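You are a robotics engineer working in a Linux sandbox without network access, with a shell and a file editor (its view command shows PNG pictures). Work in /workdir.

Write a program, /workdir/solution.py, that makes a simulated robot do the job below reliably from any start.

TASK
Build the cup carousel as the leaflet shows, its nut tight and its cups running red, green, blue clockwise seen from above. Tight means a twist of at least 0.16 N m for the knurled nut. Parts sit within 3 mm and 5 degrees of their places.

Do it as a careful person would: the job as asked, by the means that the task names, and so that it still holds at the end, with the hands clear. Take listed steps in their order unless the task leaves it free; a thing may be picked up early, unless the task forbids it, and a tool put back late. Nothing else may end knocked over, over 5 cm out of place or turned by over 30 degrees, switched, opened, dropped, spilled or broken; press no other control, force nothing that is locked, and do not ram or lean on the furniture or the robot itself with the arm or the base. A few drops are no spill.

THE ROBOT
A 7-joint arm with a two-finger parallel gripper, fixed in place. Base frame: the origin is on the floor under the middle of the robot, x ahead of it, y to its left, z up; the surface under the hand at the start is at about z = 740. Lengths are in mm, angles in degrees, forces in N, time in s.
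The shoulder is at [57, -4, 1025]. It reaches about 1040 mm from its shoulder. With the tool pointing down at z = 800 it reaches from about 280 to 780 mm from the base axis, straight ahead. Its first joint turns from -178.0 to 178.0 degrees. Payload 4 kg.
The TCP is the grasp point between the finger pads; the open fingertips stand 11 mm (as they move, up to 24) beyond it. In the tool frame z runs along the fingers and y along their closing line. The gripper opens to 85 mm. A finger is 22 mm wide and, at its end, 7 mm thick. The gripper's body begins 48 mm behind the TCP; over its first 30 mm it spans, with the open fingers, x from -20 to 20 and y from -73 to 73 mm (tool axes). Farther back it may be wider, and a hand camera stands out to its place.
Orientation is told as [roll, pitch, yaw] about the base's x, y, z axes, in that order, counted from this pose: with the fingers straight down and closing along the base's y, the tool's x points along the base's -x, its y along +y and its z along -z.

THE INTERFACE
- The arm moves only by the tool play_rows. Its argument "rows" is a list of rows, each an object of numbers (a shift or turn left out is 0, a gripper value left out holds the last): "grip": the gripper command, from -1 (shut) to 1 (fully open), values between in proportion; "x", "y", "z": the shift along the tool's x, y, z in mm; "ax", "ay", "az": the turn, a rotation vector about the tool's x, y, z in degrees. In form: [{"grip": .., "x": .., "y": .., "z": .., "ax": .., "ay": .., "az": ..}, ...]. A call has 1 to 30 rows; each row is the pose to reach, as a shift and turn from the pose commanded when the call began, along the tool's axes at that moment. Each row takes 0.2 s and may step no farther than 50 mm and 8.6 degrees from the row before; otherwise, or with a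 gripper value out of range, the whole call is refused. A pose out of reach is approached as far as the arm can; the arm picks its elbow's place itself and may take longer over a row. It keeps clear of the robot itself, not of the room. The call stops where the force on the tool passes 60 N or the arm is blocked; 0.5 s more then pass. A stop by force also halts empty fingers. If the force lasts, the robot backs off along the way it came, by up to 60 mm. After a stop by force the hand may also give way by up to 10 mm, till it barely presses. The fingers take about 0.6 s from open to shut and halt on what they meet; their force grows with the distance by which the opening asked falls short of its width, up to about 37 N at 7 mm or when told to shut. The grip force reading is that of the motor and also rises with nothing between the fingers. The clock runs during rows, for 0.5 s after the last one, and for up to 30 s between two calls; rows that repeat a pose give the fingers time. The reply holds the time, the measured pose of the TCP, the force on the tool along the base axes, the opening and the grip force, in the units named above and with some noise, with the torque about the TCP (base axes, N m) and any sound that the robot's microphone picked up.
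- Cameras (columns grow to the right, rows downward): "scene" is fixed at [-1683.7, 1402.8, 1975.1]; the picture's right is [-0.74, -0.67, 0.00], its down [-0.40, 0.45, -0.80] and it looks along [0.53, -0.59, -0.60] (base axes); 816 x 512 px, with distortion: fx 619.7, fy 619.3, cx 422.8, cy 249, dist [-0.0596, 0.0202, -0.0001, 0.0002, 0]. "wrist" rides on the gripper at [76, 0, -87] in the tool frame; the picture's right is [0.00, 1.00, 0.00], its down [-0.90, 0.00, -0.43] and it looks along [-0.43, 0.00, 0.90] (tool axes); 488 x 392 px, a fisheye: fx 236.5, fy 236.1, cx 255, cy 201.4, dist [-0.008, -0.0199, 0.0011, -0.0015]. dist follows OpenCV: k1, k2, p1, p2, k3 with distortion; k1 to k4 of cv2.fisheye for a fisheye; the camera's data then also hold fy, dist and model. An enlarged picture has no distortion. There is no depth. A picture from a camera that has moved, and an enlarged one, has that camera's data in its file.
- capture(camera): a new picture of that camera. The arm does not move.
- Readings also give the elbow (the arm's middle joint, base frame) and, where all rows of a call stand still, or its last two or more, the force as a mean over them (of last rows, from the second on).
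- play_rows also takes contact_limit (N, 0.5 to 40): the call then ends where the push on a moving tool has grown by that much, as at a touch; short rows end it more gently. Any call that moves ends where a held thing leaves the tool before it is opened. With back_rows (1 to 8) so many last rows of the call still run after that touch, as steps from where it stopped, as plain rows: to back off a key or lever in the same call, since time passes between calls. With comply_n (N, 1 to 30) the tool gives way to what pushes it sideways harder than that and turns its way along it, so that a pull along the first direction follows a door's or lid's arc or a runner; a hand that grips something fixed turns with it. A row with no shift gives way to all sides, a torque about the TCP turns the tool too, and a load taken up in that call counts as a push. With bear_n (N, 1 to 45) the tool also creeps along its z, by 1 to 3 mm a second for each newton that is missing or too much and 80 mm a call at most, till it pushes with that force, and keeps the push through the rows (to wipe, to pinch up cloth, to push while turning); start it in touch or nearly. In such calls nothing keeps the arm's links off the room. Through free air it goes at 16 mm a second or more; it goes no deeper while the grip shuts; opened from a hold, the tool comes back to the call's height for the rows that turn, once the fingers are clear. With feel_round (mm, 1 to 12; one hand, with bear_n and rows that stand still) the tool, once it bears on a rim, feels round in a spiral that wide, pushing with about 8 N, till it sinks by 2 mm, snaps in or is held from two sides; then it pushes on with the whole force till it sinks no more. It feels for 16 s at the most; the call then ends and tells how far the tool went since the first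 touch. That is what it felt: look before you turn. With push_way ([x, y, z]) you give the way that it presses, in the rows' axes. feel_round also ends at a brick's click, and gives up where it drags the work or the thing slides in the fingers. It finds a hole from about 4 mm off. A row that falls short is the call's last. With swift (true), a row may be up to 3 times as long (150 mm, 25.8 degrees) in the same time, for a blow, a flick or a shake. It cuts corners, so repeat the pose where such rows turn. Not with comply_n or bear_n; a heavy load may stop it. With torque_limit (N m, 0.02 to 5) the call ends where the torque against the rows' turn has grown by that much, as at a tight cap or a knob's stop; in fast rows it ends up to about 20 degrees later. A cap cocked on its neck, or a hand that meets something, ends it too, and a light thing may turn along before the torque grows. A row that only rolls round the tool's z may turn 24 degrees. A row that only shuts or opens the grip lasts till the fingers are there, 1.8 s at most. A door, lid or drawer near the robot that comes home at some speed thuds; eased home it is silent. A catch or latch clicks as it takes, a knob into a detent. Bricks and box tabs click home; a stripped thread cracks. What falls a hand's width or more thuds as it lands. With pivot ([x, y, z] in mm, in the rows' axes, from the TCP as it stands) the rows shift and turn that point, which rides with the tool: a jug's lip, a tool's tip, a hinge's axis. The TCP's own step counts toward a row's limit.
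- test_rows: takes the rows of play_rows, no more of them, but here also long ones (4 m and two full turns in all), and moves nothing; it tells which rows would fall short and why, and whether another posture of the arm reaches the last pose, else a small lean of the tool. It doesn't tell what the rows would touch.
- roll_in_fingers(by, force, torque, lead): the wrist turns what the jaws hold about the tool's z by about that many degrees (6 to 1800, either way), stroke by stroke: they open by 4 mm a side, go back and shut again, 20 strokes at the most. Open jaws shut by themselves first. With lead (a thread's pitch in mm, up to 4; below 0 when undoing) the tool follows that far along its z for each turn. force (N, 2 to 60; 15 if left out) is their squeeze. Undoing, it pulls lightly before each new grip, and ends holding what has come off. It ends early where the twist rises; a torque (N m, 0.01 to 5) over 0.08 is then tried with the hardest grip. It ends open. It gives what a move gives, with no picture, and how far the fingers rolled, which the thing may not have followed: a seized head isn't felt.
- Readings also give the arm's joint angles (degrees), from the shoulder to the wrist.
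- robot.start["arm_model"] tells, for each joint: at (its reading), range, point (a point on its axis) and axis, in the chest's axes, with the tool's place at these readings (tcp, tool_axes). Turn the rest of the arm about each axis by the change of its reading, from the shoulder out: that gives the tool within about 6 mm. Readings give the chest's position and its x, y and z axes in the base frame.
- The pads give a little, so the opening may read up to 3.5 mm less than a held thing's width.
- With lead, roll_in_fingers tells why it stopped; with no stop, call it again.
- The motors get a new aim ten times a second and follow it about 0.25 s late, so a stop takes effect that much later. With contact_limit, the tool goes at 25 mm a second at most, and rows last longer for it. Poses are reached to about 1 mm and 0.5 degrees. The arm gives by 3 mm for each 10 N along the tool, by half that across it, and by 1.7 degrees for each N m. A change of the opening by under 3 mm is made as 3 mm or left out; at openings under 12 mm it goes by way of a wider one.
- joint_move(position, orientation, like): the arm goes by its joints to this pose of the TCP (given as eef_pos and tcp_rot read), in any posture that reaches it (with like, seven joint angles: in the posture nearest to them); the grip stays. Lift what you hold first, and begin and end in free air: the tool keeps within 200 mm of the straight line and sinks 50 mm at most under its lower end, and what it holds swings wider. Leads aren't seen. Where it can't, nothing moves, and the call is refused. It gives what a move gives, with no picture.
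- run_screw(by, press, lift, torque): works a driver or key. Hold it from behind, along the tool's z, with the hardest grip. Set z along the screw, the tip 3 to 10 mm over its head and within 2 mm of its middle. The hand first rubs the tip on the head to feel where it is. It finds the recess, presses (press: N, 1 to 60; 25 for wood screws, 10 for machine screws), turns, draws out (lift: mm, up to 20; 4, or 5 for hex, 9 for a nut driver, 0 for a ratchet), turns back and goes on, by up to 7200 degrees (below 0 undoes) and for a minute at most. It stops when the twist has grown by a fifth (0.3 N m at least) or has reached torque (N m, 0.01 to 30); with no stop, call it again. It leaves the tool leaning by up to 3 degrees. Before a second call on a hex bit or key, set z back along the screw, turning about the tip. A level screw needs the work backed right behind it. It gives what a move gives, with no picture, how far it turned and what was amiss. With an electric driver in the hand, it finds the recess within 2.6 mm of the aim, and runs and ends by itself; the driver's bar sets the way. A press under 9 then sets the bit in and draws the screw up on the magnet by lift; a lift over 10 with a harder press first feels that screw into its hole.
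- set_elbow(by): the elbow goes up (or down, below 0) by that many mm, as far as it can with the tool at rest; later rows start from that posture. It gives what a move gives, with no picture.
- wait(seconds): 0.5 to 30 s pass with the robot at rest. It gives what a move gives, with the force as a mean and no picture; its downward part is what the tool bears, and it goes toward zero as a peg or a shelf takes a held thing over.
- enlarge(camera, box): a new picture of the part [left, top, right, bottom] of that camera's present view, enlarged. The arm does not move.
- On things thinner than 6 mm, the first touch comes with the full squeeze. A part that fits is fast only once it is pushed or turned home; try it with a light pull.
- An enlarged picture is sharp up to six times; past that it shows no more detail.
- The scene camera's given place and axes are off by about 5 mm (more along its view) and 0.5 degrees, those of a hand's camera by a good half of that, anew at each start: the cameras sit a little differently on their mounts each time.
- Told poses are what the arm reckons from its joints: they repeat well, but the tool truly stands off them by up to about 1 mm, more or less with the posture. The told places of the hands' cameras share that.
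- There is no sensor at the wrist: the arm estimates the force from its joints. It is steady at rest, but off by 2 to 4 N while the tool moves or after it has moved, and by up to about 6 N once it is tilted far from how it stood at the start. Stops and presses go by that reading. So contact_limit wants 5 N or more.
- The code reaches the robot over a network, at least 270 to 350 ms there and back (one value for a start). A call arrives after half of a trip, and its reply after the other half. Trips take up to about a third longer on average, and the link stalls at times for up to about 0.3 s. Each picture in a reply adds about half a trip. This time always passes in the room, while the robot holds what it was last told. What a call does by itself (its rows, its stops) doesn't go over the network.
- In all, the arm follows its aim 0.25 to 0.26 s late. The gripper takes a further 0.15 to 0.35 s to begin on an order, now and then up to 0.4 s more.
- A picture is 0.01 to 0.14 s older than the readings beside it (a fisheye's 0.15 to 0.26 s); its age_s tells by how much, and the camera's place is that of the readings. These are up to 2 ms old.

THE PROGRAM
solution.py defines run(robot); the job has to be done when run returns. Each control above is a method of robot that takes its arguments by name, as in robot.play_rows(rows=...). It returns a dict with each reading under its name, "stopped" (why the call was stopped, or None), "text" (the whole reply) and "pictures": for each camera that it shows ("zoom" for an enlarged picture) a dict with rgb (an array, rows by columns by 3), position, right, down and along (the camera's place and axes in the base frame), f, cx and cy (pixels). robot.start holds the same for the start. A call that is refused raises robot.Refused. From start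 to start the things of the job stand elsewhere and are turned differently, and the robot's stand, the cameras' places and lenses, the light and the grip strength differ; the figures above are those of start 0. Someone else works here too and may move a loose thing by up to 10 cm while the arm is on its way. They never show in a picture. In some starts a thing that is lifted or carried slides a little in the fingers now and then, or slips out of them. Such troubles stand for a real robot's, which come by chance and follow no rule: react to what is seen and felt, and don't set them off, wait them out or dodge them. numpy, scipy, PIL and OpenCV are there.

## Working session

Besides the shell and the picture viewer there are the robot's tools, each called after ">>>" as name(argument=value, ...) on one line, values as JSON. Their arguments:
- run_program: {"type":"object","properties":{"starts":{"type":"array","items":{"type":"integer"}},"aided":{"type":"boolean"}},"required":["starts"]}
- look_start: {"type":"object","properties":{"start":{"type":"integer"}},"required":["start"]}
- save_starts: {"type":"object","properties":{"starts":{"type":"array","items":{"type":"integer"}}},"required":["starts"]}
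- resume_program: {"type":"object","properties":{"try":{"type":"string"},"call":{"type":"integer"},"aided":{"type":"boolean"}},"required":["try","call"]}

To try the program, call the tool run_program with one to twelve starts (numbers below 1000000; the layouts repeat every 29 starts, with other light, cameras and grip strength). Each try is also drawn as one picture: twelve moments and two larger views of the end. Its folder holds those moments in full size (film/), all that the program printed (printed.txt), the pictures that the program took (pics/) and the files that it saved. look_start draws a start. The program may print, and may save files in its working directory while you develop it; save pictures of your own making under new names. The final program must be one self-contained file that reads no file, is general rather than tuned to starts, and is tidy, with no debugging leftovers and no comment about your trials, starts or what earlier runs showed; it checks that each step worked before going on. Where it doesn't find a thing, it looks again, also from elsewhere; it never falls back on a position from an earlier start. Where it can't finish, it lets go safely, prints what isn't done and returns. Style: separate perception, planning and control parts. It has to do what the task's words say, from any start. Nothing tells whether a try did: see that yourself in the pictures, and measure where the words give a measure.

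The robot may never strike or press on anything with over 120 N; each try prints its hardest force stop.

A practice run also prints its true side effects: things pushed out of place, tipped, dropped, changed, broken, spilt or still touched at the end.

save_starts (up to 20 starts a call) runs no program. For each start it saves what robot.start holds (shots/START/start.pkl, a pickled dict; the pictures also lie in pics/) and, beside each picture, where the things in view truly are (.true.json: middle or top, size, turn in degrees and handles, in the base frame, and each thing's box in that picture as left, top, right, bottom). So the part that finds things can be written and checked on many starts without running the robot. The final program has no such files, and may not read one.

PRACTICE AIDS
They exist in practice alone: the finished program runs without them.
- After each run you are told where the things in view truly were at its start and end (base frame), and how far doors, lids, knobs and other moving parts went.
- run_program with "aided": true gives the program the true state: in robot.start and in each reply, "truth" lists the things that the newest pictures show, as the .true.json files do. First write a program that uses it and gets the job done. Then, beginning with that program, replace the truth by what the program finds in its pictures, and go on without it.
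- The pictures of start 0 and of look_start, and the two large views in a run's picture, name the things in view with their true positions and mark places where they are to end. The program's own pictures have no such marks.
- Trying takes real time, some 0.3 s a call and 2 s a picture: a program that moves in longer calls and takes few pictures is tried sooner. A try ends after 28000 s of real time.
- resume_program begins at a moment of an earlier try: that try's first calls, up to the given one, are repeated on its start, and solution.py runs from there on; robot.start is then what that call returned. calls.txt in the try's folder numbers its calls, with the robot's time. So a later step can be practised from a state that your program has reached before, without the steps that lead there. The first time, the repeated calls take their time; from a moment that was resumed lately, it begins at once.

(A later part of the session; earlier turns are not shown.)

```bash
cd /workdir && cat src/3_planning.py src/4_control.py
```

```text
# ======================================================================================
# Planning
# ======================================================================================

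TRAVEL_HEIGHT = 115.0   # fingertips above the table when the empty hand travels
CLEAR_HEIGHT = 335.0    # and when it has to clear the leaflet as well
LOOK_BACK = 95.0        # how far behind a grip the hand stands to look
TILTS = (0, 8, 15, 22, 30, 38, 45, 52, 60)


def hand_rotation(heading, tilt):
    """The camera's side of the hand faces `heading`, and the fingers lean that way by `tilt`."""
    return turn((heading + 180) * UP) @ turn([0, tilt, 0]) @ FINGERS_DOWN


def heading_of(rotation):
    return bearing(rotation[:, 1]) + 90


def excess(value, limit):
    return max(0.0, value - limit)


class Reach:
    """What the arm can do with its elbow up."""

    def __init__(self, start):
        model = start["arm_model"]
        joints = np.array(model["point"])
        self.shoulder = start["chest position"] + np.r_[joints[0, :2], joints[1, 2]]
        self.upper_arm = np.linalg.norm(joints[3] - joints[1])
        self.forearm = np.linalg.norm(joints[5] - joints[3])
        self.hand = np.linalg.norm(model["tcp"] - joints[5])
        self.span = self.upper_arm + self.forearm

    def azimuth(self, point):
        return bearing(point - self.shoulder)

    def wrist(self, tool):
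        return tool.p - self.hand * tool.axis - self.shoulder

    def joints(self, tool):
        """Rough joint angles, with the elbow straight above the line from shoulder to wrist."""
        wrist = self.wrist(tool)
        a, b, c = self.upper_arm, self.forearm, min(np.linalg.norm(wrist), self.span - 0.1)
        rise = np.arctan2(wrist[2], np.hypot(*wrist[:2]))
        upper = rise + np.arccos(np.clip((a * a + c * c - b * b) / (2 * a * c), -1, 1))
        fore = rise - np.arccos(np.clip((b * b + c * c - a * a) / (2 * b * c), -1, 1))
        out = level(bearing(wrist))
        side, along = np.cross(UP, out), np.cos(fore) * out + np.sin(fore) * UP
        hinge = np.cross(along, tool.axis)
        roll = np.arctan2(np.cross(side, hinge) @ along, side @ hinge)
        spin = np.arctan2(np.cross(hinge, -tool.R[:, 1]) @ tool.axis, hinge @ -tool.R[:, 1])
        bend = np.arccos(np.clip(along @ tool.axis, -1, 1))
        return np.r_[bearing(wrist), np.degrees([np.pi / 2 - upper, 0, upper - fore, -roll, bend, -spin])]

    def strain(self, tool):
        """0 for an easy pose; it grows toward the joints' limits and the straight wrist."""
        stretch = np.linalg.norm(self.wrist(tool))
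        *_, roll, bend, spin = self.joints(tool)
        return (0.3 * excess(stretch, self.span - 25) + 10 * excess(stretch, self.span - 11)
                + excess(280, stretch) + 0.4 * excess(25, bend) + excess(bend, 108)
                + 0.2 * excess(abs(roll), 75) + excess(abs(spin), 145))

    def within(self, tool):
        """The pose, drawn toward the shoulder if it is beyond easy reach."""
        wrist = self.wrist(tool)
        furthest = np.sqrt((self.span - 14) ** 2 - wrist[2] ** 2)
        return tool.shifted(-excess(np.hypot(*wrist[:2]), furthest) * level(bearing(wrist)))

    def blend(self, a, b, share):
        """A pose between two others; the hand turns the way that its last joint allows."""
        headings = [self.azimuth(t.p) + wrap(heading_of(t.R) - self.azimuth(t.p)) for t in (a, b)]
        rests = [turn(-heading * UP) @ t.R for heading, t in zip(headings, (a, b))]
        rest = turn(share * turn_vector(rests[1] @ rests[0].T)) @ rests[0]
        heading = headings[0] + share * (headings[1] - headings[0])
        return Pose(a.p + share * (b.p - a.p), turn(heading * UP) @ rest)


def solids_of(part, pose):
    """Upright cylinders that enclose the part, as rows of x, y, radius and the height of the top."""
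    sine, solids = np.sin(np.radians(pose.lean)), []
    for radius, height in part.solids:
        middle = pose.apply([0, 0, height / 2])
        top = middle[2] + abs(pose.axis[2]) * height / 2 + sine * radius
        solids.append((middle[0], middle[1], np.hypot(radius, sine * height / 2), top))
    return solids


def overlaps(points, obstacles, margin):
    """How deep each point lies in each obstacle, from the side and from above."""
    obstacles = np.reshape(obstacles, (-1, 4))
    sideways = obstacles[:, 2] + margin - apart(points[..., None, :], obstacles[:, :2])
    return sideways, obstacles[:, 3] + margin - points[..., None, 2]


def intrusion(points, obstacles, margin):
    return float(np.minimum(*overlaps(points, obstacles, margin)).max(initial=0))


def lift_needed(points, obstacles, margin):
    sideways, above = overlaps(points, obstacles, margin)
    return float(np.where(sideways > 0, above, 0).max(initial=0))


def grip_on(part, place, heading, tilt):
    """The tool pose for a grip about the part's axis, the fingers closing across their lean."""
    sine, cosine = np.sin(np.radians(tilt)), np.cos(np.radians(tilt))
    pinch = np.array([-min(6.0, 20 * sine), 0, tip_reach(part.grip_width) - 4])
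    height = part.grip_low + 4 * cosine + (FINGER_HALF_WIDTH + pinch[0]) * sine
    rotation = turn_onto(UP, place.axis) @ hand_rotation(heading, tilt)
    return Pose(place.p + (BALL.radius if part is BALL else height) * place.axis - rotation @ pinch, rotation)


def easiest_heading(reach, part, place, tilt, obstacles):
    """(cost, heading) of the best way to hold the part at this place with this tilt."""
    azimuth, hand = reach.azimuth(place.p), hand_points(part.grip_width + 14)

    def cost(offset):
        tool = grip_on(part, place, azimuth + offset, tilt)
        points = tool.apply(hand)
        # The leaflet stands behind the parts and leans back.
        overhang = ((points - place.p) @ level(azimuth) - 0.5 * (points[:, 2] - TABLE_Z)).max()
        return (reach.strain(tool) + reach.strain(tool.shifted(50 * UP - 10 * level(azimuth)))
                + 4 * intrusion(points, obstacles, 6) + 0.5 * intrusion(points, obstacles, 14)
                + 0.2 * excess(overhang, 20) + 0.02 * abs(offset)), azimuth + offset

    return min(cost(offset) for offset in range(-135, 136, 15))


def plan_grip(reach, part, place, obstacles, goal=None, tilts=TILTS):
    """(cost, heading, tilt) of a grip that also serves for setting the part down at `goal`."""
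    options = []
    for tilt in tilts:
        cost, heading = easiest_heading(reach, part, place, tilt, obstacles)
        if goal is not None:
            cost += easiest_heading(reach, part, Pose(goal), tilt, [])[0]
        options.append((cost + (0.3 if part is BALL else 0.1) * tilt, heading, tilt))
    return min(options)


def tool_for(held, foot, rotation):
    """The tool pose, near this rotation, that has the held part upright with its foot there."""
    rotation = turn_onto(rotation @ held.axis, UP) @ rotation
    return Pose(foot - rotation @ held.p, rotation)


def raised(reach, tool, height=TRAVEL_HEIGHT):
    """The pose lifted until all of the hand is this high above the table."""
    lowest = tool.apply(hand_points(0))[:, 2].min()
    return reach.within(tool.shifted(excess(TABLE_Z + height, lowest) * UP))


def overview(reach, azimuth, distance=390, tilt=30):
    """A high pose from which the camera sees a wide stretch of the table."""
    spot = np.r_[reach.shoulder[:2], TABLE_Z + CLEAR_HEIGHT + 25] + distance * level(azimuth)
    return Pose(spot, hand_rotation(azimuth, tilt))


def plan_look(reach, target, distance, offset=0):
    """A pose from which the camera looks down on the target, leaning only as far as need be."""
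    def option(tilt):
        rotation = hand_rotation(reach.azimuth(target) + offset, tilt)
        wanted = Pose(target - distance * rotation[:, 2], rotation)
        pose = reach.within(wanted)
        return reach.strain(pose) + 0.3 * apart(pose.p, wanted.p) + 0.2 * tilt, tilt, pose

    return min(option(tilt) for tilt in (TILTS if offset == 0 else (0,)))[2]


def plan_travel(reach, start, end):
    """Way of the empty hand: up, across above everything on the table, and down."""
    if apart(start.p, end.p) < 12 and np.linalg.norm(turn_vector(start.R.T @ end.R)) < 20:
        return [end]
    first, last = raised(reach, start), raised(reach, end)
    return [reach.within(reach.blend(first, last, share)) for share in np.linspace(0, 1, 25)] + [end]


def plan_carry(reach, start, end, part, held, obstacles, table):
    """Way of the hand with a part: low over bare table, and over other things only if need be."""
    rim = part.radius * level(np.arange(0.0, 360, 15))
    load = np.vstack([rim, 0.7 * rim[::2], 0.35 * rim[::4], np.zeros((1, 3))])
    hand = hand_points(part.grip_width)
    shares = np.linspace(0, 1, 31)
    straight = [reach.blend(start, end, share) for share in shares]
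    feet = np.array([tool.apply(held.p) for tool in straight])
    across = level(bearing(feet[-1] - feet[0]) + 90)

    def route(bulge, peak):
        aside = bulge * np.interp(shares, [0, peak, 1], [0, 1, 0])[:, None] * across
        tools = [tool.shifted(shift - (foot[2] - TABLE_Z) * UP) for tool, shift, foot in zip(straight, aside, feet)]
        under = np.array([tool.apply(held.p) + load for tool in tools])
        heights = np.array([lift_needed(np.vstack([tool.apply(hand), points]), obstacles, 7)
                            for tool, points in zip(tools, under)])
        unknown = ~table.covers(under).all(1)
        steps = np.r_[0, apart(under[1:, -1], under[:-1, -1])]
        return float(steps @ (1 + heights / 8 + 30 * unknown)), tools, np.maximum(heights, 8 + 12 * unknown)

    detours = [(0, 0.5)] + [(bulge, peak) for bulge in (-120, -80, -40, 40, 80, 120) for peak in (0.3, 0.7)]
    _, tools, heights = min((route(*detour) for detour in detours), key=lambda item: item[0])
    heights[0] = max(heights[0], feet[0, 2] - TABLE_Z + 6)
    heights[-1] = max(heights[-1], feet[-1, 2] - TABLE_Z)
    heights = np.max([heights, np.r_[heights[1:], 0], np.r_[0, heights[:-1]]], axis=0)
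    step = max(apart(feet[0], feet[-1]) / len(shares), 1.0)
    ramps = heights - 1.5 * step * np.abs(np.arange(len(shares))[:, None] - np.arange(len(shares)))
    return [tool.shifted(height * UP) for tool, height in zip(tools, ramps.max(1))] + [end]


def plan_parking(reach, part, foot, obstacles, table):
    """A bare spot on the table near `foot` from which the part can be taken from straight above."""
    spots = level_grid(np.r_[foot[:2], TABLE_Z], 360, 12).reshape(-1, 3)
    spots = spots[(apart(spots, reach.shoulder) < reach.span - 50) & (apart(spots, reach.shoulder) > 420)]
    around = spots[:, None] + (part.radius + 25) * level(np.arange(0.0, 360, 30))
    spots = spots[table.covers(around).all(1) & table.covers(spots)]
    spots = spots[overlaps(spots, obstacles, part.radius + 25)[0].max(1, initial=-1) < 0]
    if not len(spots):
        raise GiveUp("there is no free spot to set the %s down" % part.name)
    return spots[apart(spots, foot).argmin()]


def plan_drag(reach, foot, obstacles, table):
    """A short shift over bare table that brings the base's stud within easy reach from above."""
    def cost(shift):
        spot = foot + shift
        stud = grip_on(NUT, Pose(spot + STUD_TOP * UP), reach.azimuth(spot), 0)
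        crowding = overlaps(spot, obstacles, TURNTABLE.radius + 3)[0].max(initial=0)
        off_table = ~table.covers(spot + 0.8 * BASE.radius * level(np.arange(0.0, 360, 30)))
        return reach.strain(stud) + 20 * crowding + 30 * off_table.sum() + 0.05 * np.linalg.norm(shift)

    shifts = [length * level(reach.azimuth(foot) + offset)
              for length in range(15, 46, 10) for offset in range(120, 241, 15)]
    best = min(shifts, key=cost)
    return best if cost(best) < cost(np.zeros(3)) - 10 else None


def plan_pockets(reach, pockets, contents):
    """The pockets for red, green and blue. The list runs counter-clockwise, so they count down."""
    def merit(red):
        right = sum(contents[red - turn] is cup for turn, cup in enumerate(CUPS))
        return right, apart(pockets[red], reach.shoulder)

    red = max(range(3), key=merit)
    return [(red - turn) % 3 for turn in range(3)]


# ======================================================================================
# Control
# ======================================================================================

ROW_TIME = 0.2


class Arm:
    """Moves the arm in base-frame poses and watches what it holds."""

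    def __init__(self, robot):
        self.robot, self.reading = robot, robot.start
        self.reach = Reach(robot.start)
        self.aim = self.pose
        self.load_width = None

    @property
    def pose(self):
        rotation = Rotation.from_euler("xyz", self.reading["tcp_rot"], degrees=True).as_matrix()
        return Pose(self.reading["eef_pos"], rotation @ FINGERS_DOWN)

    @property
    def gap(self):
        return self.reading["finger_gap"]

    def holds(self, width):
        return -4.5 < self.gap - width < 2.5 and self.reading["finger_force"] > 5

    def call(self, control, **arguments):
        """Runs a control that moves the arm; tells whether it was stopped on the way."""
        self.reading = getattr(self.robot, control)(**arguments)
        if self.reading["stopped"] or control not in ("play_rows", "wait"):
            self.aim = self.pose
        if self.load_width is not None and not self.holds(self.load_width):
            self.load_width, self.aim = None, self.pose
            raise Dropped("it slipped out of the fingers")
        return bool(self.reading["stopped"])

    def play(self, poses, **options):
        back, rows = self.aim.inverse(), []
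        for pose in poses:
            step = back @ pose
            values = np.r_[step.p, turn_vector(step.R)].tolist()
            rows.append(dict(zip(("x", "y", "z", "ax", "ay", "az"), values)))
        self.aim = poses[-1]
        return self.call("play_rows", rows=rows, **options)

    def follow(self, path, speed, touch=None):
        """Goes through the poses, easing in and out; tells whether it was stopped on the way."""
        path = [self.aim] + list(path)
        spans = [max(np.linalg.norm(b.p - a.p) / speed, np.linalg.norm(turn_vector(a.R.T @ b.R)) / 26, 1e-6)
                 for a, b in zip(path, path[1:])]
        times = np.r_[0, np.cumsum(spans)]

        def pose_at(time):
            i = min(np.searchsorted(times, time, "right") - 1, len(spans) - 1)
            share, a, b = (time - times[i]) / spans[i], path[i], path[i + 1]
            return Pose(a.p + share * (b.p - a.p), a.R @ turn(share * turn_vector(a.R.T @ b.R)))

        calls = int(np.ceil(times[-1] / (28 * ROW_TIME)))
        rows = max(2, int(np.ceil(times[-1] / calls / ROW_TIME)))
        shares = np.arange(1, rows + 1) / rows
        if touch is None:
            shares = shares * shares * (3 - 2 * shares)
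        options = {} if touch is None else {"contact_limit": touch}
        for index in range(calls):
            poses = [pose_at((index + share) * times[-1] / calls) for share in shares]
            if self.play(poses + poses[-1:], **options):
                return True
        self._trim_aim()
        return False

    def _trim_aim(self):
        """Keeps the record of the commanded pose from drifting away from the readings."""
        miss = np.r_[self.pose.p - self.aim.p, turn_vector(self.pose.R @ self.aim.R.T)]
        if np.linalg.norm(miss[:3]) < 5:
            self.aim = self.aim.nudged(0.4 * miss)

    def move(self, path, speed=130):
        """Goes through free air and makes sure that it got there."""
        if self.follow(path, speed) or np.linalg.norm(self.pose.p - path[-1].p) > 5:
            raise Trouble("the arm did not get to its place")

    def travel(self, pose):
        if self.is_tangled():
            self.untangle(self.reach.azimuth(pose.p))
        self.move(plan_travel(self.reach, self.aim, pose))

    def settle(self, pose, speed=40):
        """Moves to the pose and corrects until the hand stands close to it."""
        self.move([pose], speed)
        for _ in range(3):
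            if apart(self.pose.p, pose.p) < 0.4:
                break
            self.move([pose], speed)

    def lower(self, pose, touch=7, speed=15):
        """Moves gently toward the pose until something is touched; tells how far short it ends."""
        for _ in range(4):
            height = self.pose.p[2]
            stopped = self.follow([pose], speed, touch)
            if not stopped or height - self.pose.p[2] < 1.5 or self.pose.p[2] - pose.p[2] < 5:
                break
        return self.pose.p[2] - pose.p[2]

    def set_gap(self, gap):
        self.load_width = None
        if abs(gap - self.gap) < 1.5 and self.reading["finger_force"] < 2:
            return
        grip = float(np.clip(2 * gap / FULLY_OPEN - 1, -1, 1))
        self.call("play_rows", rows=[{"grip": grip}])

    def grasp(self, width, squeeze):
        self.set_gap(width - squeeze)
        if not self.holds(width):
            self.call("wait", seconds=0.5)
        if not self.holds(width):
            raise Trouble("the fingers closed to %.0f mm, not on the part" % self.gap)
        self.load_width = width

    def turn_pressing(self, angle, push):
        """Turns clockwise about the upright tool axis while bearing down."""
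        start, rows = self.aim, int(abs(angle) / 20)
        self.play([Pose(start.p, turn(-angle * row / rows * UP) @ start.R) for row in range(1, rows + 1)],
                  bear_n=push)
        self.aim = self.pose

    def screw(self, torque):
        """Rolls a nut down its thread, stroke by stroke; tells whether the twist rose to `torque`."""
        self.load_width = None
        self.call("roll_in_fingers", by=1800, force=15, torque=torque, lead=THREAD_PITCH)
        return "rose to the torque" in (self.reading["stopped"] or "")

    def rise(self, height=TRAVEL_HEIGHT):
        self.move([raised(self.reach, self.aim, height)], 70)

    def is_tangled(self):
        joints = self.reading["joint angles"]
        return abs(joints[2]) > 60 or abs(joints[4]) > 95 or joints[5] < 5

    def untangle(self, azimuth):
        """Brings the elbow up, with the hand high above everything on the table."""
        self.rise(CLEAR_HEIGHT)
        pose = overview(self.reach, azimuth)
        orientation = Rotation.from_matrix(pose.R @ FINGERS_DOWN).as_euler("xyz", degrees=True)
        self.call("joint_move", position=pose.p.tolist(), orientation=orientation.tolist(),
                  like=self.reach.joints(pose).tolist())
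```

```bash
cd /workdir && cat src/5_job.py
```

```text
# ======================================================================================
# The job
# ======================================================================================

LOOSE_PARTS = (CAGE, REST, TURNTABLE, NUT) + CUPS
# Azimuths, distance from the shoulder and tilt of the overviews that make up a sweep.
SWEEPS = (((65, 35, 5, -25), 390, 30), ((-50, -20, 10, 40, 70, 100), 430, 12),
          ((90, 60, 30, 0, -30, -60), 470, 38))
# Turn of the hand, height and sideways shift of the views that calibrate the camera.
CALIBRATION_VIEWS = ((-60, 230, -70), (-120, 135, 0), (0, 140, -60), (120, 135, 0), (60, 230, 70), (0, 140, 60))
NUT_TORQUE = 0.3
MOST_TROUBLES, MOST_STEPS = 25, 60


class Scout:
    """Takes the camera to where it is needed and keeps track of where things are."""

    def __init__(self, robot, arm):
        self.robot, self.arm, self.reach = robot, arm, arm.reach
        self.camera = WristCamera(robot.start["pictures"]["wrist"], arm.pose)
        self.table = None
        self.loose = {}         # part -> pose, for what is not yet on the carousel
        self.spare_balls = []   # feet of the balls on the rest
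        self.base = None        # the base's foot
        self.top, self.top_pose = BASE, None    # the uppermost disc on the spindle
        self.contents = []      # what sits in each of its holes or pockets

    # ---- pictures ----

    def picture(self, points):
        box = self.camera.box_around(self.arm.pose, points)
        return View(self.robot.enlarge(camera="wrist", box=box)["pictures"]["zoom"], self.camera, self.arm.gap)

    def look(self, foot, radius, height=0.0):
        rim = foot + radius * level(np.arange(0.0, 360, 20))
        return self.picture(np.vstack([rim, rim + height * UP]))

    def hover(self, target, distance, offset=0):
        self.arm.travel(plan_look(self.reach, target, distance, offset))
        self.arm.set_gap(FULLY_OPEN)

    def sweep(self, azimuths, distance, tilt):
        views = []
        for azimuth in azimuths:
            self.arm.travel(overview(self.reach, azimuth, distance, tilt))
            window = [(-56, -19, 100), (56, -19, 100), (0, -101, 100), (0, 23, 100)]
            views.append(self.picture((self.arm.pose @ self.camera.on_tool).apply(window)))
        return views

    # ---- getting ready ----

    def survey(self):
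        """Finds the base, the bare table round it and all loose parts."""
        views = []
        for sweep in SWEEPS:
            views += self.sweep(*sweep)
            self.base = best_place(views, BASE)
            if self.base is None:
                continue
            self.camera.white = table_colour(min(views, key=lambda view: apart(view.middle, self.base)), self.base)
            self.table = TableMap(views, self.base)
            self.table.add(self.base, BASE.radius + 20)
            for part in LOOSE_PARTS:
                self.note(part, best_place(views, part, self.table))
            if len(self.loose) == len(LOOSE_PARTS):
                return
        missing = [part.name for part in LOOSE_PARTS if part not in self.loose]
        raise GiveUp("could not find: " + (BASE.name if self.base is None else ", ".join(missing)))

    def calibrate(self):
        """Learns how the camera sits on the hand by looking at the base from several sides."""
        views, feet = [], []
        for offset, distance, aside in CALIBRATION_VIEWS:
            self.hover(self.base + aside * level(self.reach.azimuth(self.base) + offset + 90), distance, offset)
            views.append(self.look(self.base, BASE.radius + 25, 20))
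            pose = locate(views[-1], BASE, self.base, 20, (RACE,), SHIFTING)
            if pose is None:
                self.find_carousel()
                raise Trouble("the base was not where it had been seen")
            feet.append(pose.p)
        correction, base, misfit = calibrate(views, feet)
        if misfit > 0.8:
            raise Trouble("the views of the base disagree")
        self.camera.correction, self.base = correction, base

    # ---- loose parts ----

    def note(self, part, foot):
        if foot is not None:
            self.loose[part] = Pose(foot)
            self.table.add(foot, part.radius + 12)

    def refresh(self, view):
        """Follows the loose parts in this view that have been moved."""
        for part, pose in self.loose.items():
            if on_table(pose) and view.sees(pose.p + part.radius * level(np.arange(0.0, 360, 45))).all():
                near = best_place([view], part, None, pose.p, part.radius + 20 if part is REST else 15)
                self.note(part, best_place([view], part, self.table, pose.p, 170) if near is None else near)

    def search_widely(self, part, last):
        """Where an upright part is that was at `last`: first nearby, then all over the table."""
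        self.hover(last, 240)
        foot = best_place([self.look(last, 220)], part, self.table, last, 200)
        for sweep in SWEEPS:
            if foot is None:
                foot = best_place(self.sweep(*sweep), part, self.table, last, 500)
        if foot is None:
            raise GiveUp("the %s cannot be found" % part.name)
        return foot

    def find(self, part):
        self.note(part, self.search_widely(part, np.r_[self.loose[part].p[:2], TABLE_Z]))

    def find_balls(self):
        """Looks which balls still lie on the rest."""
        self.hover(self.loose[REST].p, 150)
        self.refresh(self.look(self.loose[REST].p, 160))
        rest = self.loose[REST].p
        self.spare_balls = locate_balls(self.look(rest, 90, 30), rest + BALL_ON_REST * UP, 65)

    # ---- the carousel ----

    def seat(self, part, place=None):
        """Where the part's foot belongs: on the spindle's axis, or at the given place."""
        return np.r_[(self.base if place is None else place)[:2], TABLE_Z + SEAT[part]]

    @property
    def sockets(self):
        return self.top_pose.apply(np.reshape([(ring.x, ring.y, 0) for ring in self.top.sockets], (-1, 3)))

    def find_carousel(self):
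        part = TURNTABLE if self.top is TURNTABLE else BASE
        self.base = self.seat(BASE, self.search_widely(part, self.seat(part)))

    def inspect(self):
        """Looks how far the carousel has got."""
        self.hover(self.seat(self.top), 150)
        view = self.look(self.base, TURNTABLE.radius + 18, SEAT[self.top] + 30)
        following = CAGE if self.top is BASE else TURNTABLE
        if following in self.loose and locate_seated(view, following, self.seat(following), 4):
            self.top = following
            del self.loose[following]
        pose = locate(view, self.top, self.seat(self.top), 15)
        if pose is not None and self.top.sockets:
            pose = locate_sockets(view, self.top, pose)
        if pose is None:
            self.find_carousel()
            raise Trouble("the carousel was not where it had been seen")
        self.base, self.top_pose = self.seat(BASE, pose.p), pose
        if self.top is CAGE:
            self.contents = [BALL if holds_ball(view, hole) else None for hole in self.sockets]
        elif self.top is TURNTABLE:
            self.contents = [self.cup_in(view, pocket) for pocket in self.sockets]

    def cup_in(self, view, pocket):
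        for cup in CUPS:
            pose = locate_seated(view, cup, self.seat(cup, pocket))
            if pose is not None:
                self.loose[cup] = pose
                return cup
        return None

    def obstacles(self, but=None):
        """Everything known to stand on the table, as solids."""
        stack = [BASE, CAGE, TURNTABLE]
        fixed = stack[:stack.index(self.top) + 1] + ([] if NUT in self.loose else [NUT])
        things = [(part, Pose(self.seat(part))) for part in fixed] + list(self.loose.items())
        things = [(part, pose) for part, pose in things if part is not but]
        things += [(BALL, Pose(foot)) for foot in self.spare_balls]
        things += [(BALL, Pose(self.seat(BALL, hole))) for hole, part in zip(self.sockets, self.contents)
                   if part is BALL]
        return [solid for part, pose in things for solid in solids_of(part, pose)]


class Handler:
    """Picks parts up, carries them and sets them down."""

    def __init__(self, arm, scout):
        self.arm, self.scout, self.reach = arm, scout, arm.reach
        self.part = self.held = self.tilt = None    # what is held, its pose in the tool frame, the grip's tilt

    @property
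    def foot(self):
        return (self.arm.pose @ self.held).p

    def pick(self, part, goal, tilts=TILTS):
        """Takes a loose part with a grip that suits the goal."""
        arm, scout = self.arm, self.scout
        for _ in range(4):
            last = scout.loose[part]
            _, heading, tilt = plan_grip(self.reach, part, last, scout.obstacles(part), goal, tilts)
            grip = grip_on(part, last, heading, tilt)
            arm.travel(self.reach.within(grip.shifted(-LOOK_BACK * grip.axis + 25 * np.sin(np.radians(tilt)) * UP)))
            arm.set_gap(FULLY_OPEN)
            scout.refresh(scout.look(last.p, 160))
            if apart(scout.loose[part].p, last.p) > 15:
                continue
            place = locate(scout.look(last.p, part.radius + 22, part.height), part, scout.loose[part].p)
            if place is None:
                scout.find(part)
            elif self.take(part, place, tilt):
                return
        raise Trouble("the %s could not be picked up" % part.name)

    def take(self, part, place, tilt):
        """Closes in on a part, checks that it is still there, and grips it."""
        arm = self.arm
        _, heading = easiest_heading(self.reach, part, place, tilt, self.scout.obstacles(part))
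        grip = grip_on(part, place, heading, tilt)
        back = (part.height - part.grip_low + 14) / grip.axis[2] * grip.axis
        arm.set_gap(part.grip_width + 14)
        arm.travel(grip.shifted(back + 25 * UP))
        arm.move([grip.shifted(back)], 60)
        view = self.scout.look(place.p, part.radius + 14, part.height)
        if part is BALL:
            place = next((Pose(foot) for foot in locate_balls(view, place.p, 6)), None)
        else:
            place = locate(view, part, place.p, 6)
        if place is None:
            return False
        grip = grip_on(part, place, heading, tilt)
        arm.move([grip.shifted(back)], 40)
        if arm.lower(grip, speed=22) > 2.5:
            raise Trouble("the fingers met something on the way down to the %s" % part.name)
        arm.grasp(part.grip_width, 5 if part in CUPS else part.grip_width)
        held = arm.pose.inverse() @ place
        self.part, self.held, self.tilt = part, held.shifted([0, -held.p[1], 0]), tilt
        return True

    def carry(self, foot, height, heading=None):
        """Brings the held part, upright, to this height above `foot`."""
        obstacles = self.scout.obstacles(self.part)
        if heading is None:
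            _, heading = easiest_heading(self.reach, self.part, Pose(foot), self.tilt, obstacles)
        end = tool_for(self.held, foot + height * UP, hand_rotation(heading, self.tilt))
        path = plan_carry(self.reach, self.arm.aim, end, self.part, self.held, obstacles, self.scout.table)
        self.arm.move(path[:1], 40)
        self.arm.move(path[1:], 70)

    def check_grip(self):
        """Measures how the part sits in the fingers."""
        view = self.scout.look(self.foot, self.part.radius + 13, self.part.height)
        held = locate_held(view, self.part, self.held)
        if held is None:
            raise Trouble("the %s does not sit in the fingers as it should" % self.part.name)
        self.held = held

    def check_target(self, foot):
        """Measures afresh, with the hand in place, where this spot on the carousel is."""
        scout = self.scout
        view = scout.look(scout.seat(scout.top), scout.top.radius + 10, 10)
        for height in np.arange(0, self.part.far_edge + 1, 8):
            view.cover((view.tool @ self.held).shifted(height * UP), self.part.radius + 2)
        pose = locate_sockets(view, scout.top, scout.top_pose, turn_known=True)
        if pose is None:
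            raise Trouble("the carousel is not where it was")
        return (pose @ scout.top_pose.inverse()).apply(foot)

    def holding_at(self, foot):
        return tool_for(self.held, foot, self.arm.aim.R)

    def set_onto(self, foot, entry, touch=7, speed=10):
        """Lowers the part from `entry` above `foot` until it bears; tells how far above it stays."""
        self.arm.settle(self.holding_at(foot + entry * UP))
        return self.arm.lower(self.holding_at(foot - 3 * UP), touch, speed) - 3

    def release(self, extra=12):
        if self.part in self.scout.loose:
            self.scout.loose[self.part] = self.arm.pose @ self.held
        self.arm.set_gap(self.part.grip_width + extra)
        self.part = None
        self.arm.move([self.arm.aim.shifted(-20 * self.arm.aim.axis + 25 * UP)], 50)

    def park(self):
        """Sets the held part down on a free spot of the table."""
        part = self.part
        spot = plan_parking(self.reach, part, self.foot, self.scout.obstacles(part), self.scout.table)
        self.carry(spot, 10)
        self.set_onto(spot, 8)
        self.release()
        self.scout.note(part, spot)


class Builder:
    """The steps of the leaflet; a look at the carousel after each one tells which comes next."""

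    def __init__(self, robot):
        self.arm = Arm(robot)
        self.reach, self.scout = self.arm.reach, Scout(robot, self.arm)
        self.hand = Handler(self.arm, self.scout)
        self.calibrated = self.base_drawn = self.nut_tight = False

    def draw_base_closer(self, shift):
        """Slides the base over the table by its spindle."""
        arm, scout = self.arm, self.scout
        _, heading, tilt = plan_grip(self.reach, BASE, Pose(scout.base), scout.obstacles(BASE))
        if not self.hand.take(BASE, Pose(scout.base), tilt):
            raise Trouble("the base is no longer there")
        self.base_drawn = True
        arm.follow([arm.aim.shifted(shift)], 15)
        scout.base = scout.seat(BASE, self.hand.foot)
        self.hand.release(20)

    def mount_disc(self, part):
        """Slides the cage or the turntable down the spindle."""
        hand, seat = self.hand, self.scout.seat(part)
        hand.pick(part, seat)
        hand.carry(seat, STUD_TOP - SEAT[part] + 11)
        hand.check_grip()
        short = hand.set_onto(seat, STUD_TOP - SEAT[part] + 3, 9, 15)
        if short > 3:
            raise Trouble("the %s stuck %.0f mm above its seat" % (part.name, short))
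        hand.release()

    def mount_ball(self):
        scout, hand = self.scout, self.hand
        scout.find_balls()
        if not scout.spare_balls:
            scout.find(REST)
            raise Trouble("no ball is seen on the rest")
        scout.spare_balls.sort(key=lambda foot: apart(foot, scout.base))
        ball = Pose(scout.spare_balls.pop(0))
        empty = [hole for hole, part in zip(scout.sockets, scout.contents) if part is None]
        hole = scout.seat(BALL, max(empty, key=lambda hole: apart(hole, ball.p)))
        _, _, tilt = plan_grip(self.reach, BALL, ball, scout.obstacles(), hole)
        if not hand.take(BALL, ball, tilt):
            raise Trouble("the ball is no longer there")
        hand.carry(hole, 16)
        hole = hand.check_target(hole)
        self.arm.move([hand.holding_at(hole + 11 * UP)], 40)
        if self.arm.lower(hand.holding_at(hole + 3 * UP), 6) > 3:
            raise Trouble("the ball did not go into its hole")
        hand.release(8)

    def mount_nut(self):
        scout, hand = self.scout, self.hand
        stud = scout.base + STUD_TOP * UP
        if plan_grip(self.reach, NUT, scout.loose[NUT], scout.obstacles(NUT), None, (0,))[0] > 60:
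            hand.pick(NUT, None)
            hand.park()
        hand.pick(NUT, stud, (0,))
        hand.carry(stud, 10, self.reach.azimuth(stud) + 120)
        hand.check_grip()
        stud = hand.check_target(stud)
        short = hand.set_onto(stud - 2 * UP, 5, 6, 6)
        self.arm.turn_pressing(240, 5)
        hand.part = None
        del scout.loose[NUT]
        self.tighten_nut()

    def tighten_nut(self):
        for _ in range(6):
            if self.arm.screw(NUT_TORQUE):
                self.nut_tight = True
                break
        self.arm.rise()

    def mount_cup(self, cup, index):
        hand = self.hand
        pocket = self.scout.seat(cup, self.scout.sockets[index])
        hand.pick(cup, pocket)
        hand.carry(pocket, 16)
        hand.check_grip()
        short = hand.set_onto(hand.check_target(pocket), 8, 6, 8)
        if short > 2.5:
            raise Trouble("the %s stuck %.0f mm above its seat" % (cup.name, short))
        hand.release()

    def next_step(self):
        """The first step that the carousel still lacks, as a name and a function, or None."""
        scout = self.scout
        if scout.top is BASE:
            shift = None if self.base_drawn else plan_drag(self.reach, scout.base, scout.obstacles(BASE), scout.table)
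            if shift is not None:
                return "drawing the base closer", lambda: self.draw_base_closer(shift)
            return "the ball cage", lambda: self.mount_disc(CAGE)
        if scout.top is CAGE:
            if None in scout.contents:
                return "a ball", self.mount_ball
            return "the turntable", lambda: self.mount_disc(TURNTABLE)
        if not self.nut_tight:
            return "the nut", self.mount_nut if NUT in scout.loose else self.tighten_nut
        for cup, index in zip(CUPS, plan_pockets(self.reach, scout.sockets, scout.contents)):
            if scout.contents[index] is not cup:
                return "the " + cup.name, lambda: self.mount_cup(cup, index)
        return None

    def recover(self):
        """Frees the hand after a step went wrong."""
        arm, hand = self.arm, self.hand
        arm.aim = arm.pose
        if hand.part is not None and arm.load_width is None:
            self.after_drop()
        elif hand.part is not None:
            hand.park()
        arm.rise()

    def after_drop(self):
        spot = np.r_[self.hand.foot[:2], TABLE_Z]
        self.scout.look(self.hand.foot, 90)
        self.hand.release()
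        for offset, distance in ((0, 240), (90, 170), (-90, 170)):
            self.scout.hover(spot, distance, offset)
            self.scout.look(spot, 150)
        raise GiveUp("dropped")

    def advance(self):
        """Does the next step; tells whether there was none left."""
        if self.scout.table is None:
            self.scout.survey()
        if not self.calibrated:
            self.scout.calibrate()
            self.calibrated = True
        self.scout.inspect()
        step = self.next_step()
        if step is not None:
            self.doing = step[0]
            step[1]()
        return step is None

    def build(self):
        for _ in range(MOST_STEPS):
            try:
                if self.advance():
                    return self.arm.rise(200)
            except Trouble as trouble:
                print("Trying again: %s." % trouble)
                self.recover()
        raise GiveUp("too many attempts failed")


def run(robot):
    builder = Builder(robot)
    try:
        builder.build()
        print("The carousel is built.")
    except (GiveUp, robot.Refused) as reason:
        print("Stopped: %s." % reason)
```

```bash
cd /workdir && cat dev/debug.py dev/off.py dev/mont.py; ls runs; ls runs/014_start3 | head -30
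```

```text
# ---- development layer ----
import pickle as _pk, traceback as _tb, time as _tm
_L = open("log.txt", "w")
def LOG(*a):
    print(*[np.round(x, 2).tolist() if isinstance(x, np.ndarray) else round(x, 2) if isinstance(x, float) else x for x in a], file=_L, flush=True)
def _ps(p): return "None" if p is None else "%s lean %.1f" % (np.round(p.p, 2).tolist(), p.lean)
class _Rob:
    def __init__(s, r): s.r = r; s.start = r.start; s.Refused = r.Refused; s.n = 0; s.k = 0; s.truth = None
    def __getattr__(s, name):
        def f(**k):
            import inspect
            who = "<".join(fr.function for fr in inspect.stack(0)[1:9] if fr.function not in ("call", "play", "follow", "picture", "<lambda>", "advance", "build", "run", "_run", "w", "<module>"))
            o = getattr(s.r, name)(**k); s.n += 1
            if name == "enlarge":
                s.k += 1
                pic = dict(o["pictures"]["zoom"]); pic.pop("rgb")
                _META[s.n] = dict(pic=pic, gap=_B[0].arm.gap, corr=_B[0].scout.camera.correction.copy(), white=_B[0].scout.camera.white.copy(), who=who,
                                  base=_B[0].scout.base, load=None if _B[0].hand.part is None else (_B[0].hand.part.name, _B[0].hand.held.p, _B[0].hand.held.R), truth=o.get("truth"))
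                cv2.imwrite("v%03d.png" % s.n, o["pictures"]["zoom"]["rgb"][..., ::-1])
                LOG("#%d" % s.n, "PIC", k["box"], who)
            else:
                kk = {a: (b if a != "rows" else len(b) if "grip" not in b[0] else b[0]) for a, b in k.items() if a not in ("position", "orientation", "like")}
                LOG("#%d" % s.n, o.get("clock"), name[:4], kk, o["eef_pos"], "F", o["contact_force"], "g", o["finger_gap"], o["finger_force"], "j", [round(j) for j in o["joint angles"]], (o["stopped"] or "")[:70], who)
                lines = [l for l in o["text"].split("\n") if l.split(":")[0] not in ("clock", "eef_pos", "tcp_rot", "contact_force", "ft_torque", "finger_gap", "finger_force", "joint angles", "elbow", "mean force", "chest position", "chest axes", "joints allow a turn about the tool's z of") and not l.startswith("stopped in row")]
                if lines: LOG("    TEXT", lines, o["ft_torque"])
            return o
        return f
_META, _B = {}, []
def _wrap(name, show):
    f = globals()[name]
    def w(*a, **k):
        r = f(*a, **k)
        try: LOG("   ", name, show(r, *a, **k))
        except Exception as e: LOG("   ", name, "?", repr(e))
        return r
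    globals()[name] = w
_wrap("fit", lambda r, v, rings, g, *a, **k: "r%.0f n%d %s d=%s q=%.2f" % (rings[0].radius, len(rings), _ps(r[0]), np.round(r[0].p - g.p, 2).tolist(), r[1]))
_wrap("calibrate", lambda r, *a: (np.round(r[0], 2).tolist(), np.round(r[1], 2).tolist(), round(r[2], 2)))
_wrap("best_place", lambda r, v, p, *a: (p.name, None if r is None else np.round(r[:2]).tolist()))
_wrap("plan_grip", lambda r, re, p, *a: (p.name, np.round(r, 1).tolist()))
_wrap("plan_carry", lambda r, re, s, e, p, held, *a: [np.round(t.apply(held.p) - [0, 0, 740]).astype(int).tolist() for t in r[::5]])
_init = Builder.__init__
def _binit(s, r): _init(s, r); _B.append(s)
Builder.__init__ = _binit
_ns = Builder.next_step
def _next(s):
    r = _ns(s); LOG("=====", r and r[0], [c and c.name for c in s.scout.contents], s.scout.base); return r
Builder.next_step = _next
_adv = Builder.advance
def w(s):
    try: return _adv(s)
    except Trouble as t: LOG("!!!!!", repr(t)); raise
Builder.advance = w
_wrap("locate_held", lambda r, v, p, h: (p.name, "None" if r is None else "SLID %s turn %s" % (np.round(r.p - h.p, 1).tolist(), np.round(turn_vector(turn_onto(h.axis, r.axis)), 1).tolist())))
_wrap("plan_drag", lambda r, *a: r)
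_wrap("plan_parking", lambda r, *a: r)
_run = run
def run(robot):
    r = _Rob(robot); t0 = _tm.process_time()
    try: _run(r)
    except Exception: print(_tb.format_exc()[-900:])
    _pk.dump(dict(meta=_META, lens={k: v for k, v in robot.start["pictures"]["wrist"].items()}, tool=(robot.start["eef_pos"], robot.start["tcp_rot"])), open("meta.pkl", "wb"))
    print("calls", r.n, "pics", r.k, "clock", _B[0].arm.reading["clock"], "cpu %.0f" % (_tm.process_time() - t0))
"""offline access to the pictures of a run: from off import *; v=view('runs/010_start0',12)"""
import glob,pickle,os
exec("".join(open(f).read() for f in sorted(glob.glob('/workdir/src/[1-9]*.py'))))
_c={}
def meta(run):
    if run not in _c: _c[run]=pickle.load(open(run+'/meta.pkl','rb'))
    return _c[run]
def view(run,n):
    M=meta(run); m=M['meta'][n]
    tool=Pose(M['tool'][0],Rotation.from_euler('xyz',M['tool'][1],degrees=True).as_matrix()@FINGERS_DOWN)
    cam=WristCamera(M['lens'],tool); cam.correction=m['corr']; cam.white=m['white']
    v=View(dict(m['pic'],rgb=cv2.imread('%s/v%03d.png'%(run,n))[...,::-1].copy()),cam,m['gap']); v.m=m
    return v
def draw(v,items,scale=1.5):
    im=cv2.resize(v.picture['rgb'][...,::-1],None,fx=scale,fy=scale,interpolation=cv2.INTER_CUBIC).copy()
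    for rings,pose in items:
        P=pose.apply(ring_points(rings)[0]); s=v.sees(P)
        for q,k in zip(v.project(P),s): cv2.circle(im,tuple(int(round(x)) for x in (q+.5)*scale-.5),1,(0,255,0) if k else (0,0,255),-1)
    return im
def tile(ims,cols,size,out='/tmp/m.png'):
    a=[]
    for im in ims:
        s=size/max(im.shape[:2]); im=cv2.resize(im,None,fx=s,fy=s,interpolation=cv2.INTER_AREA)
        c=np.zeros((size,size,3),np.uint8); c[:im.shape[0],:im.shape[1]]=im[:size,:size]; a.append(c)
    while len(a)%cols: a.append(a[0]*0)
    cv2.imwrite(out,np.vstack([np.hstack(a[i:i+cols]) for i in range(0,len(a),cols)]))
np.set_printoptions(precision=2,suppress=True,linewidth=200)
import sys,cv2,numpy as np
out,cols,size=sys.argv[1],int(sys.argv[2]),int(sys.argv[3])
a=[]
for f in sys.argv[4:]:
    im=cv2.imread(f); s=size/max(im.shape[:2]); im=cv2.resize(im,None,fx=s,fy=s,interpolation=cv2.INTER_AREA if s<1 else cv2.INTER_CUBIC)
    c=np.zeros((size,size,3),np.uint8); c[:min(size,im.shape[0]),:min(size,im.shape[1])]=im[:size,:size]
    cv2.putText(c,'/'.join(f.split('/')[-2:])[-34:-4],(3,14),0,0.45,(0,255,255),1); a.append(c)
while len(a)%cols: a.append(a[0]*0)
cv2.imwrite(out,np.vstack([np.hstack(a[i:i+cols]) for i in range(0,len(a),cols)]))
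003_start0
004_start0
005_start0
006_start0
007_start0
008_start2
008_start8
009_start10
009_start11
009_start12
009_start15
009_start19
009_start21
009_start25
009_start27
009_start3
009_start4
009_start7
010_start0
010_start1
011_start0
011_start1
012_start0
012_start1
013_start10
013_start11
013_start2
013_start3
013_start4
013_start5
013_start6
013_start7
013_start8
013_start9
014_start11
014_start15
014_start25
014_start27
014_start3
014_start8
calls.txt
film
film.png
log.txt
meta.pkl
pics
printed.txt
solution.py
v002.png
v004.png
v006.png
v008.png
v010.png
v012.png
v014.png
v016.png
v019.png
v021.png
v023.png
v025.png
v028.png
v030.png
v032.png
v034.png
v037.png
v039.png
v041.png
v043.png
v046.png
v048.png
```

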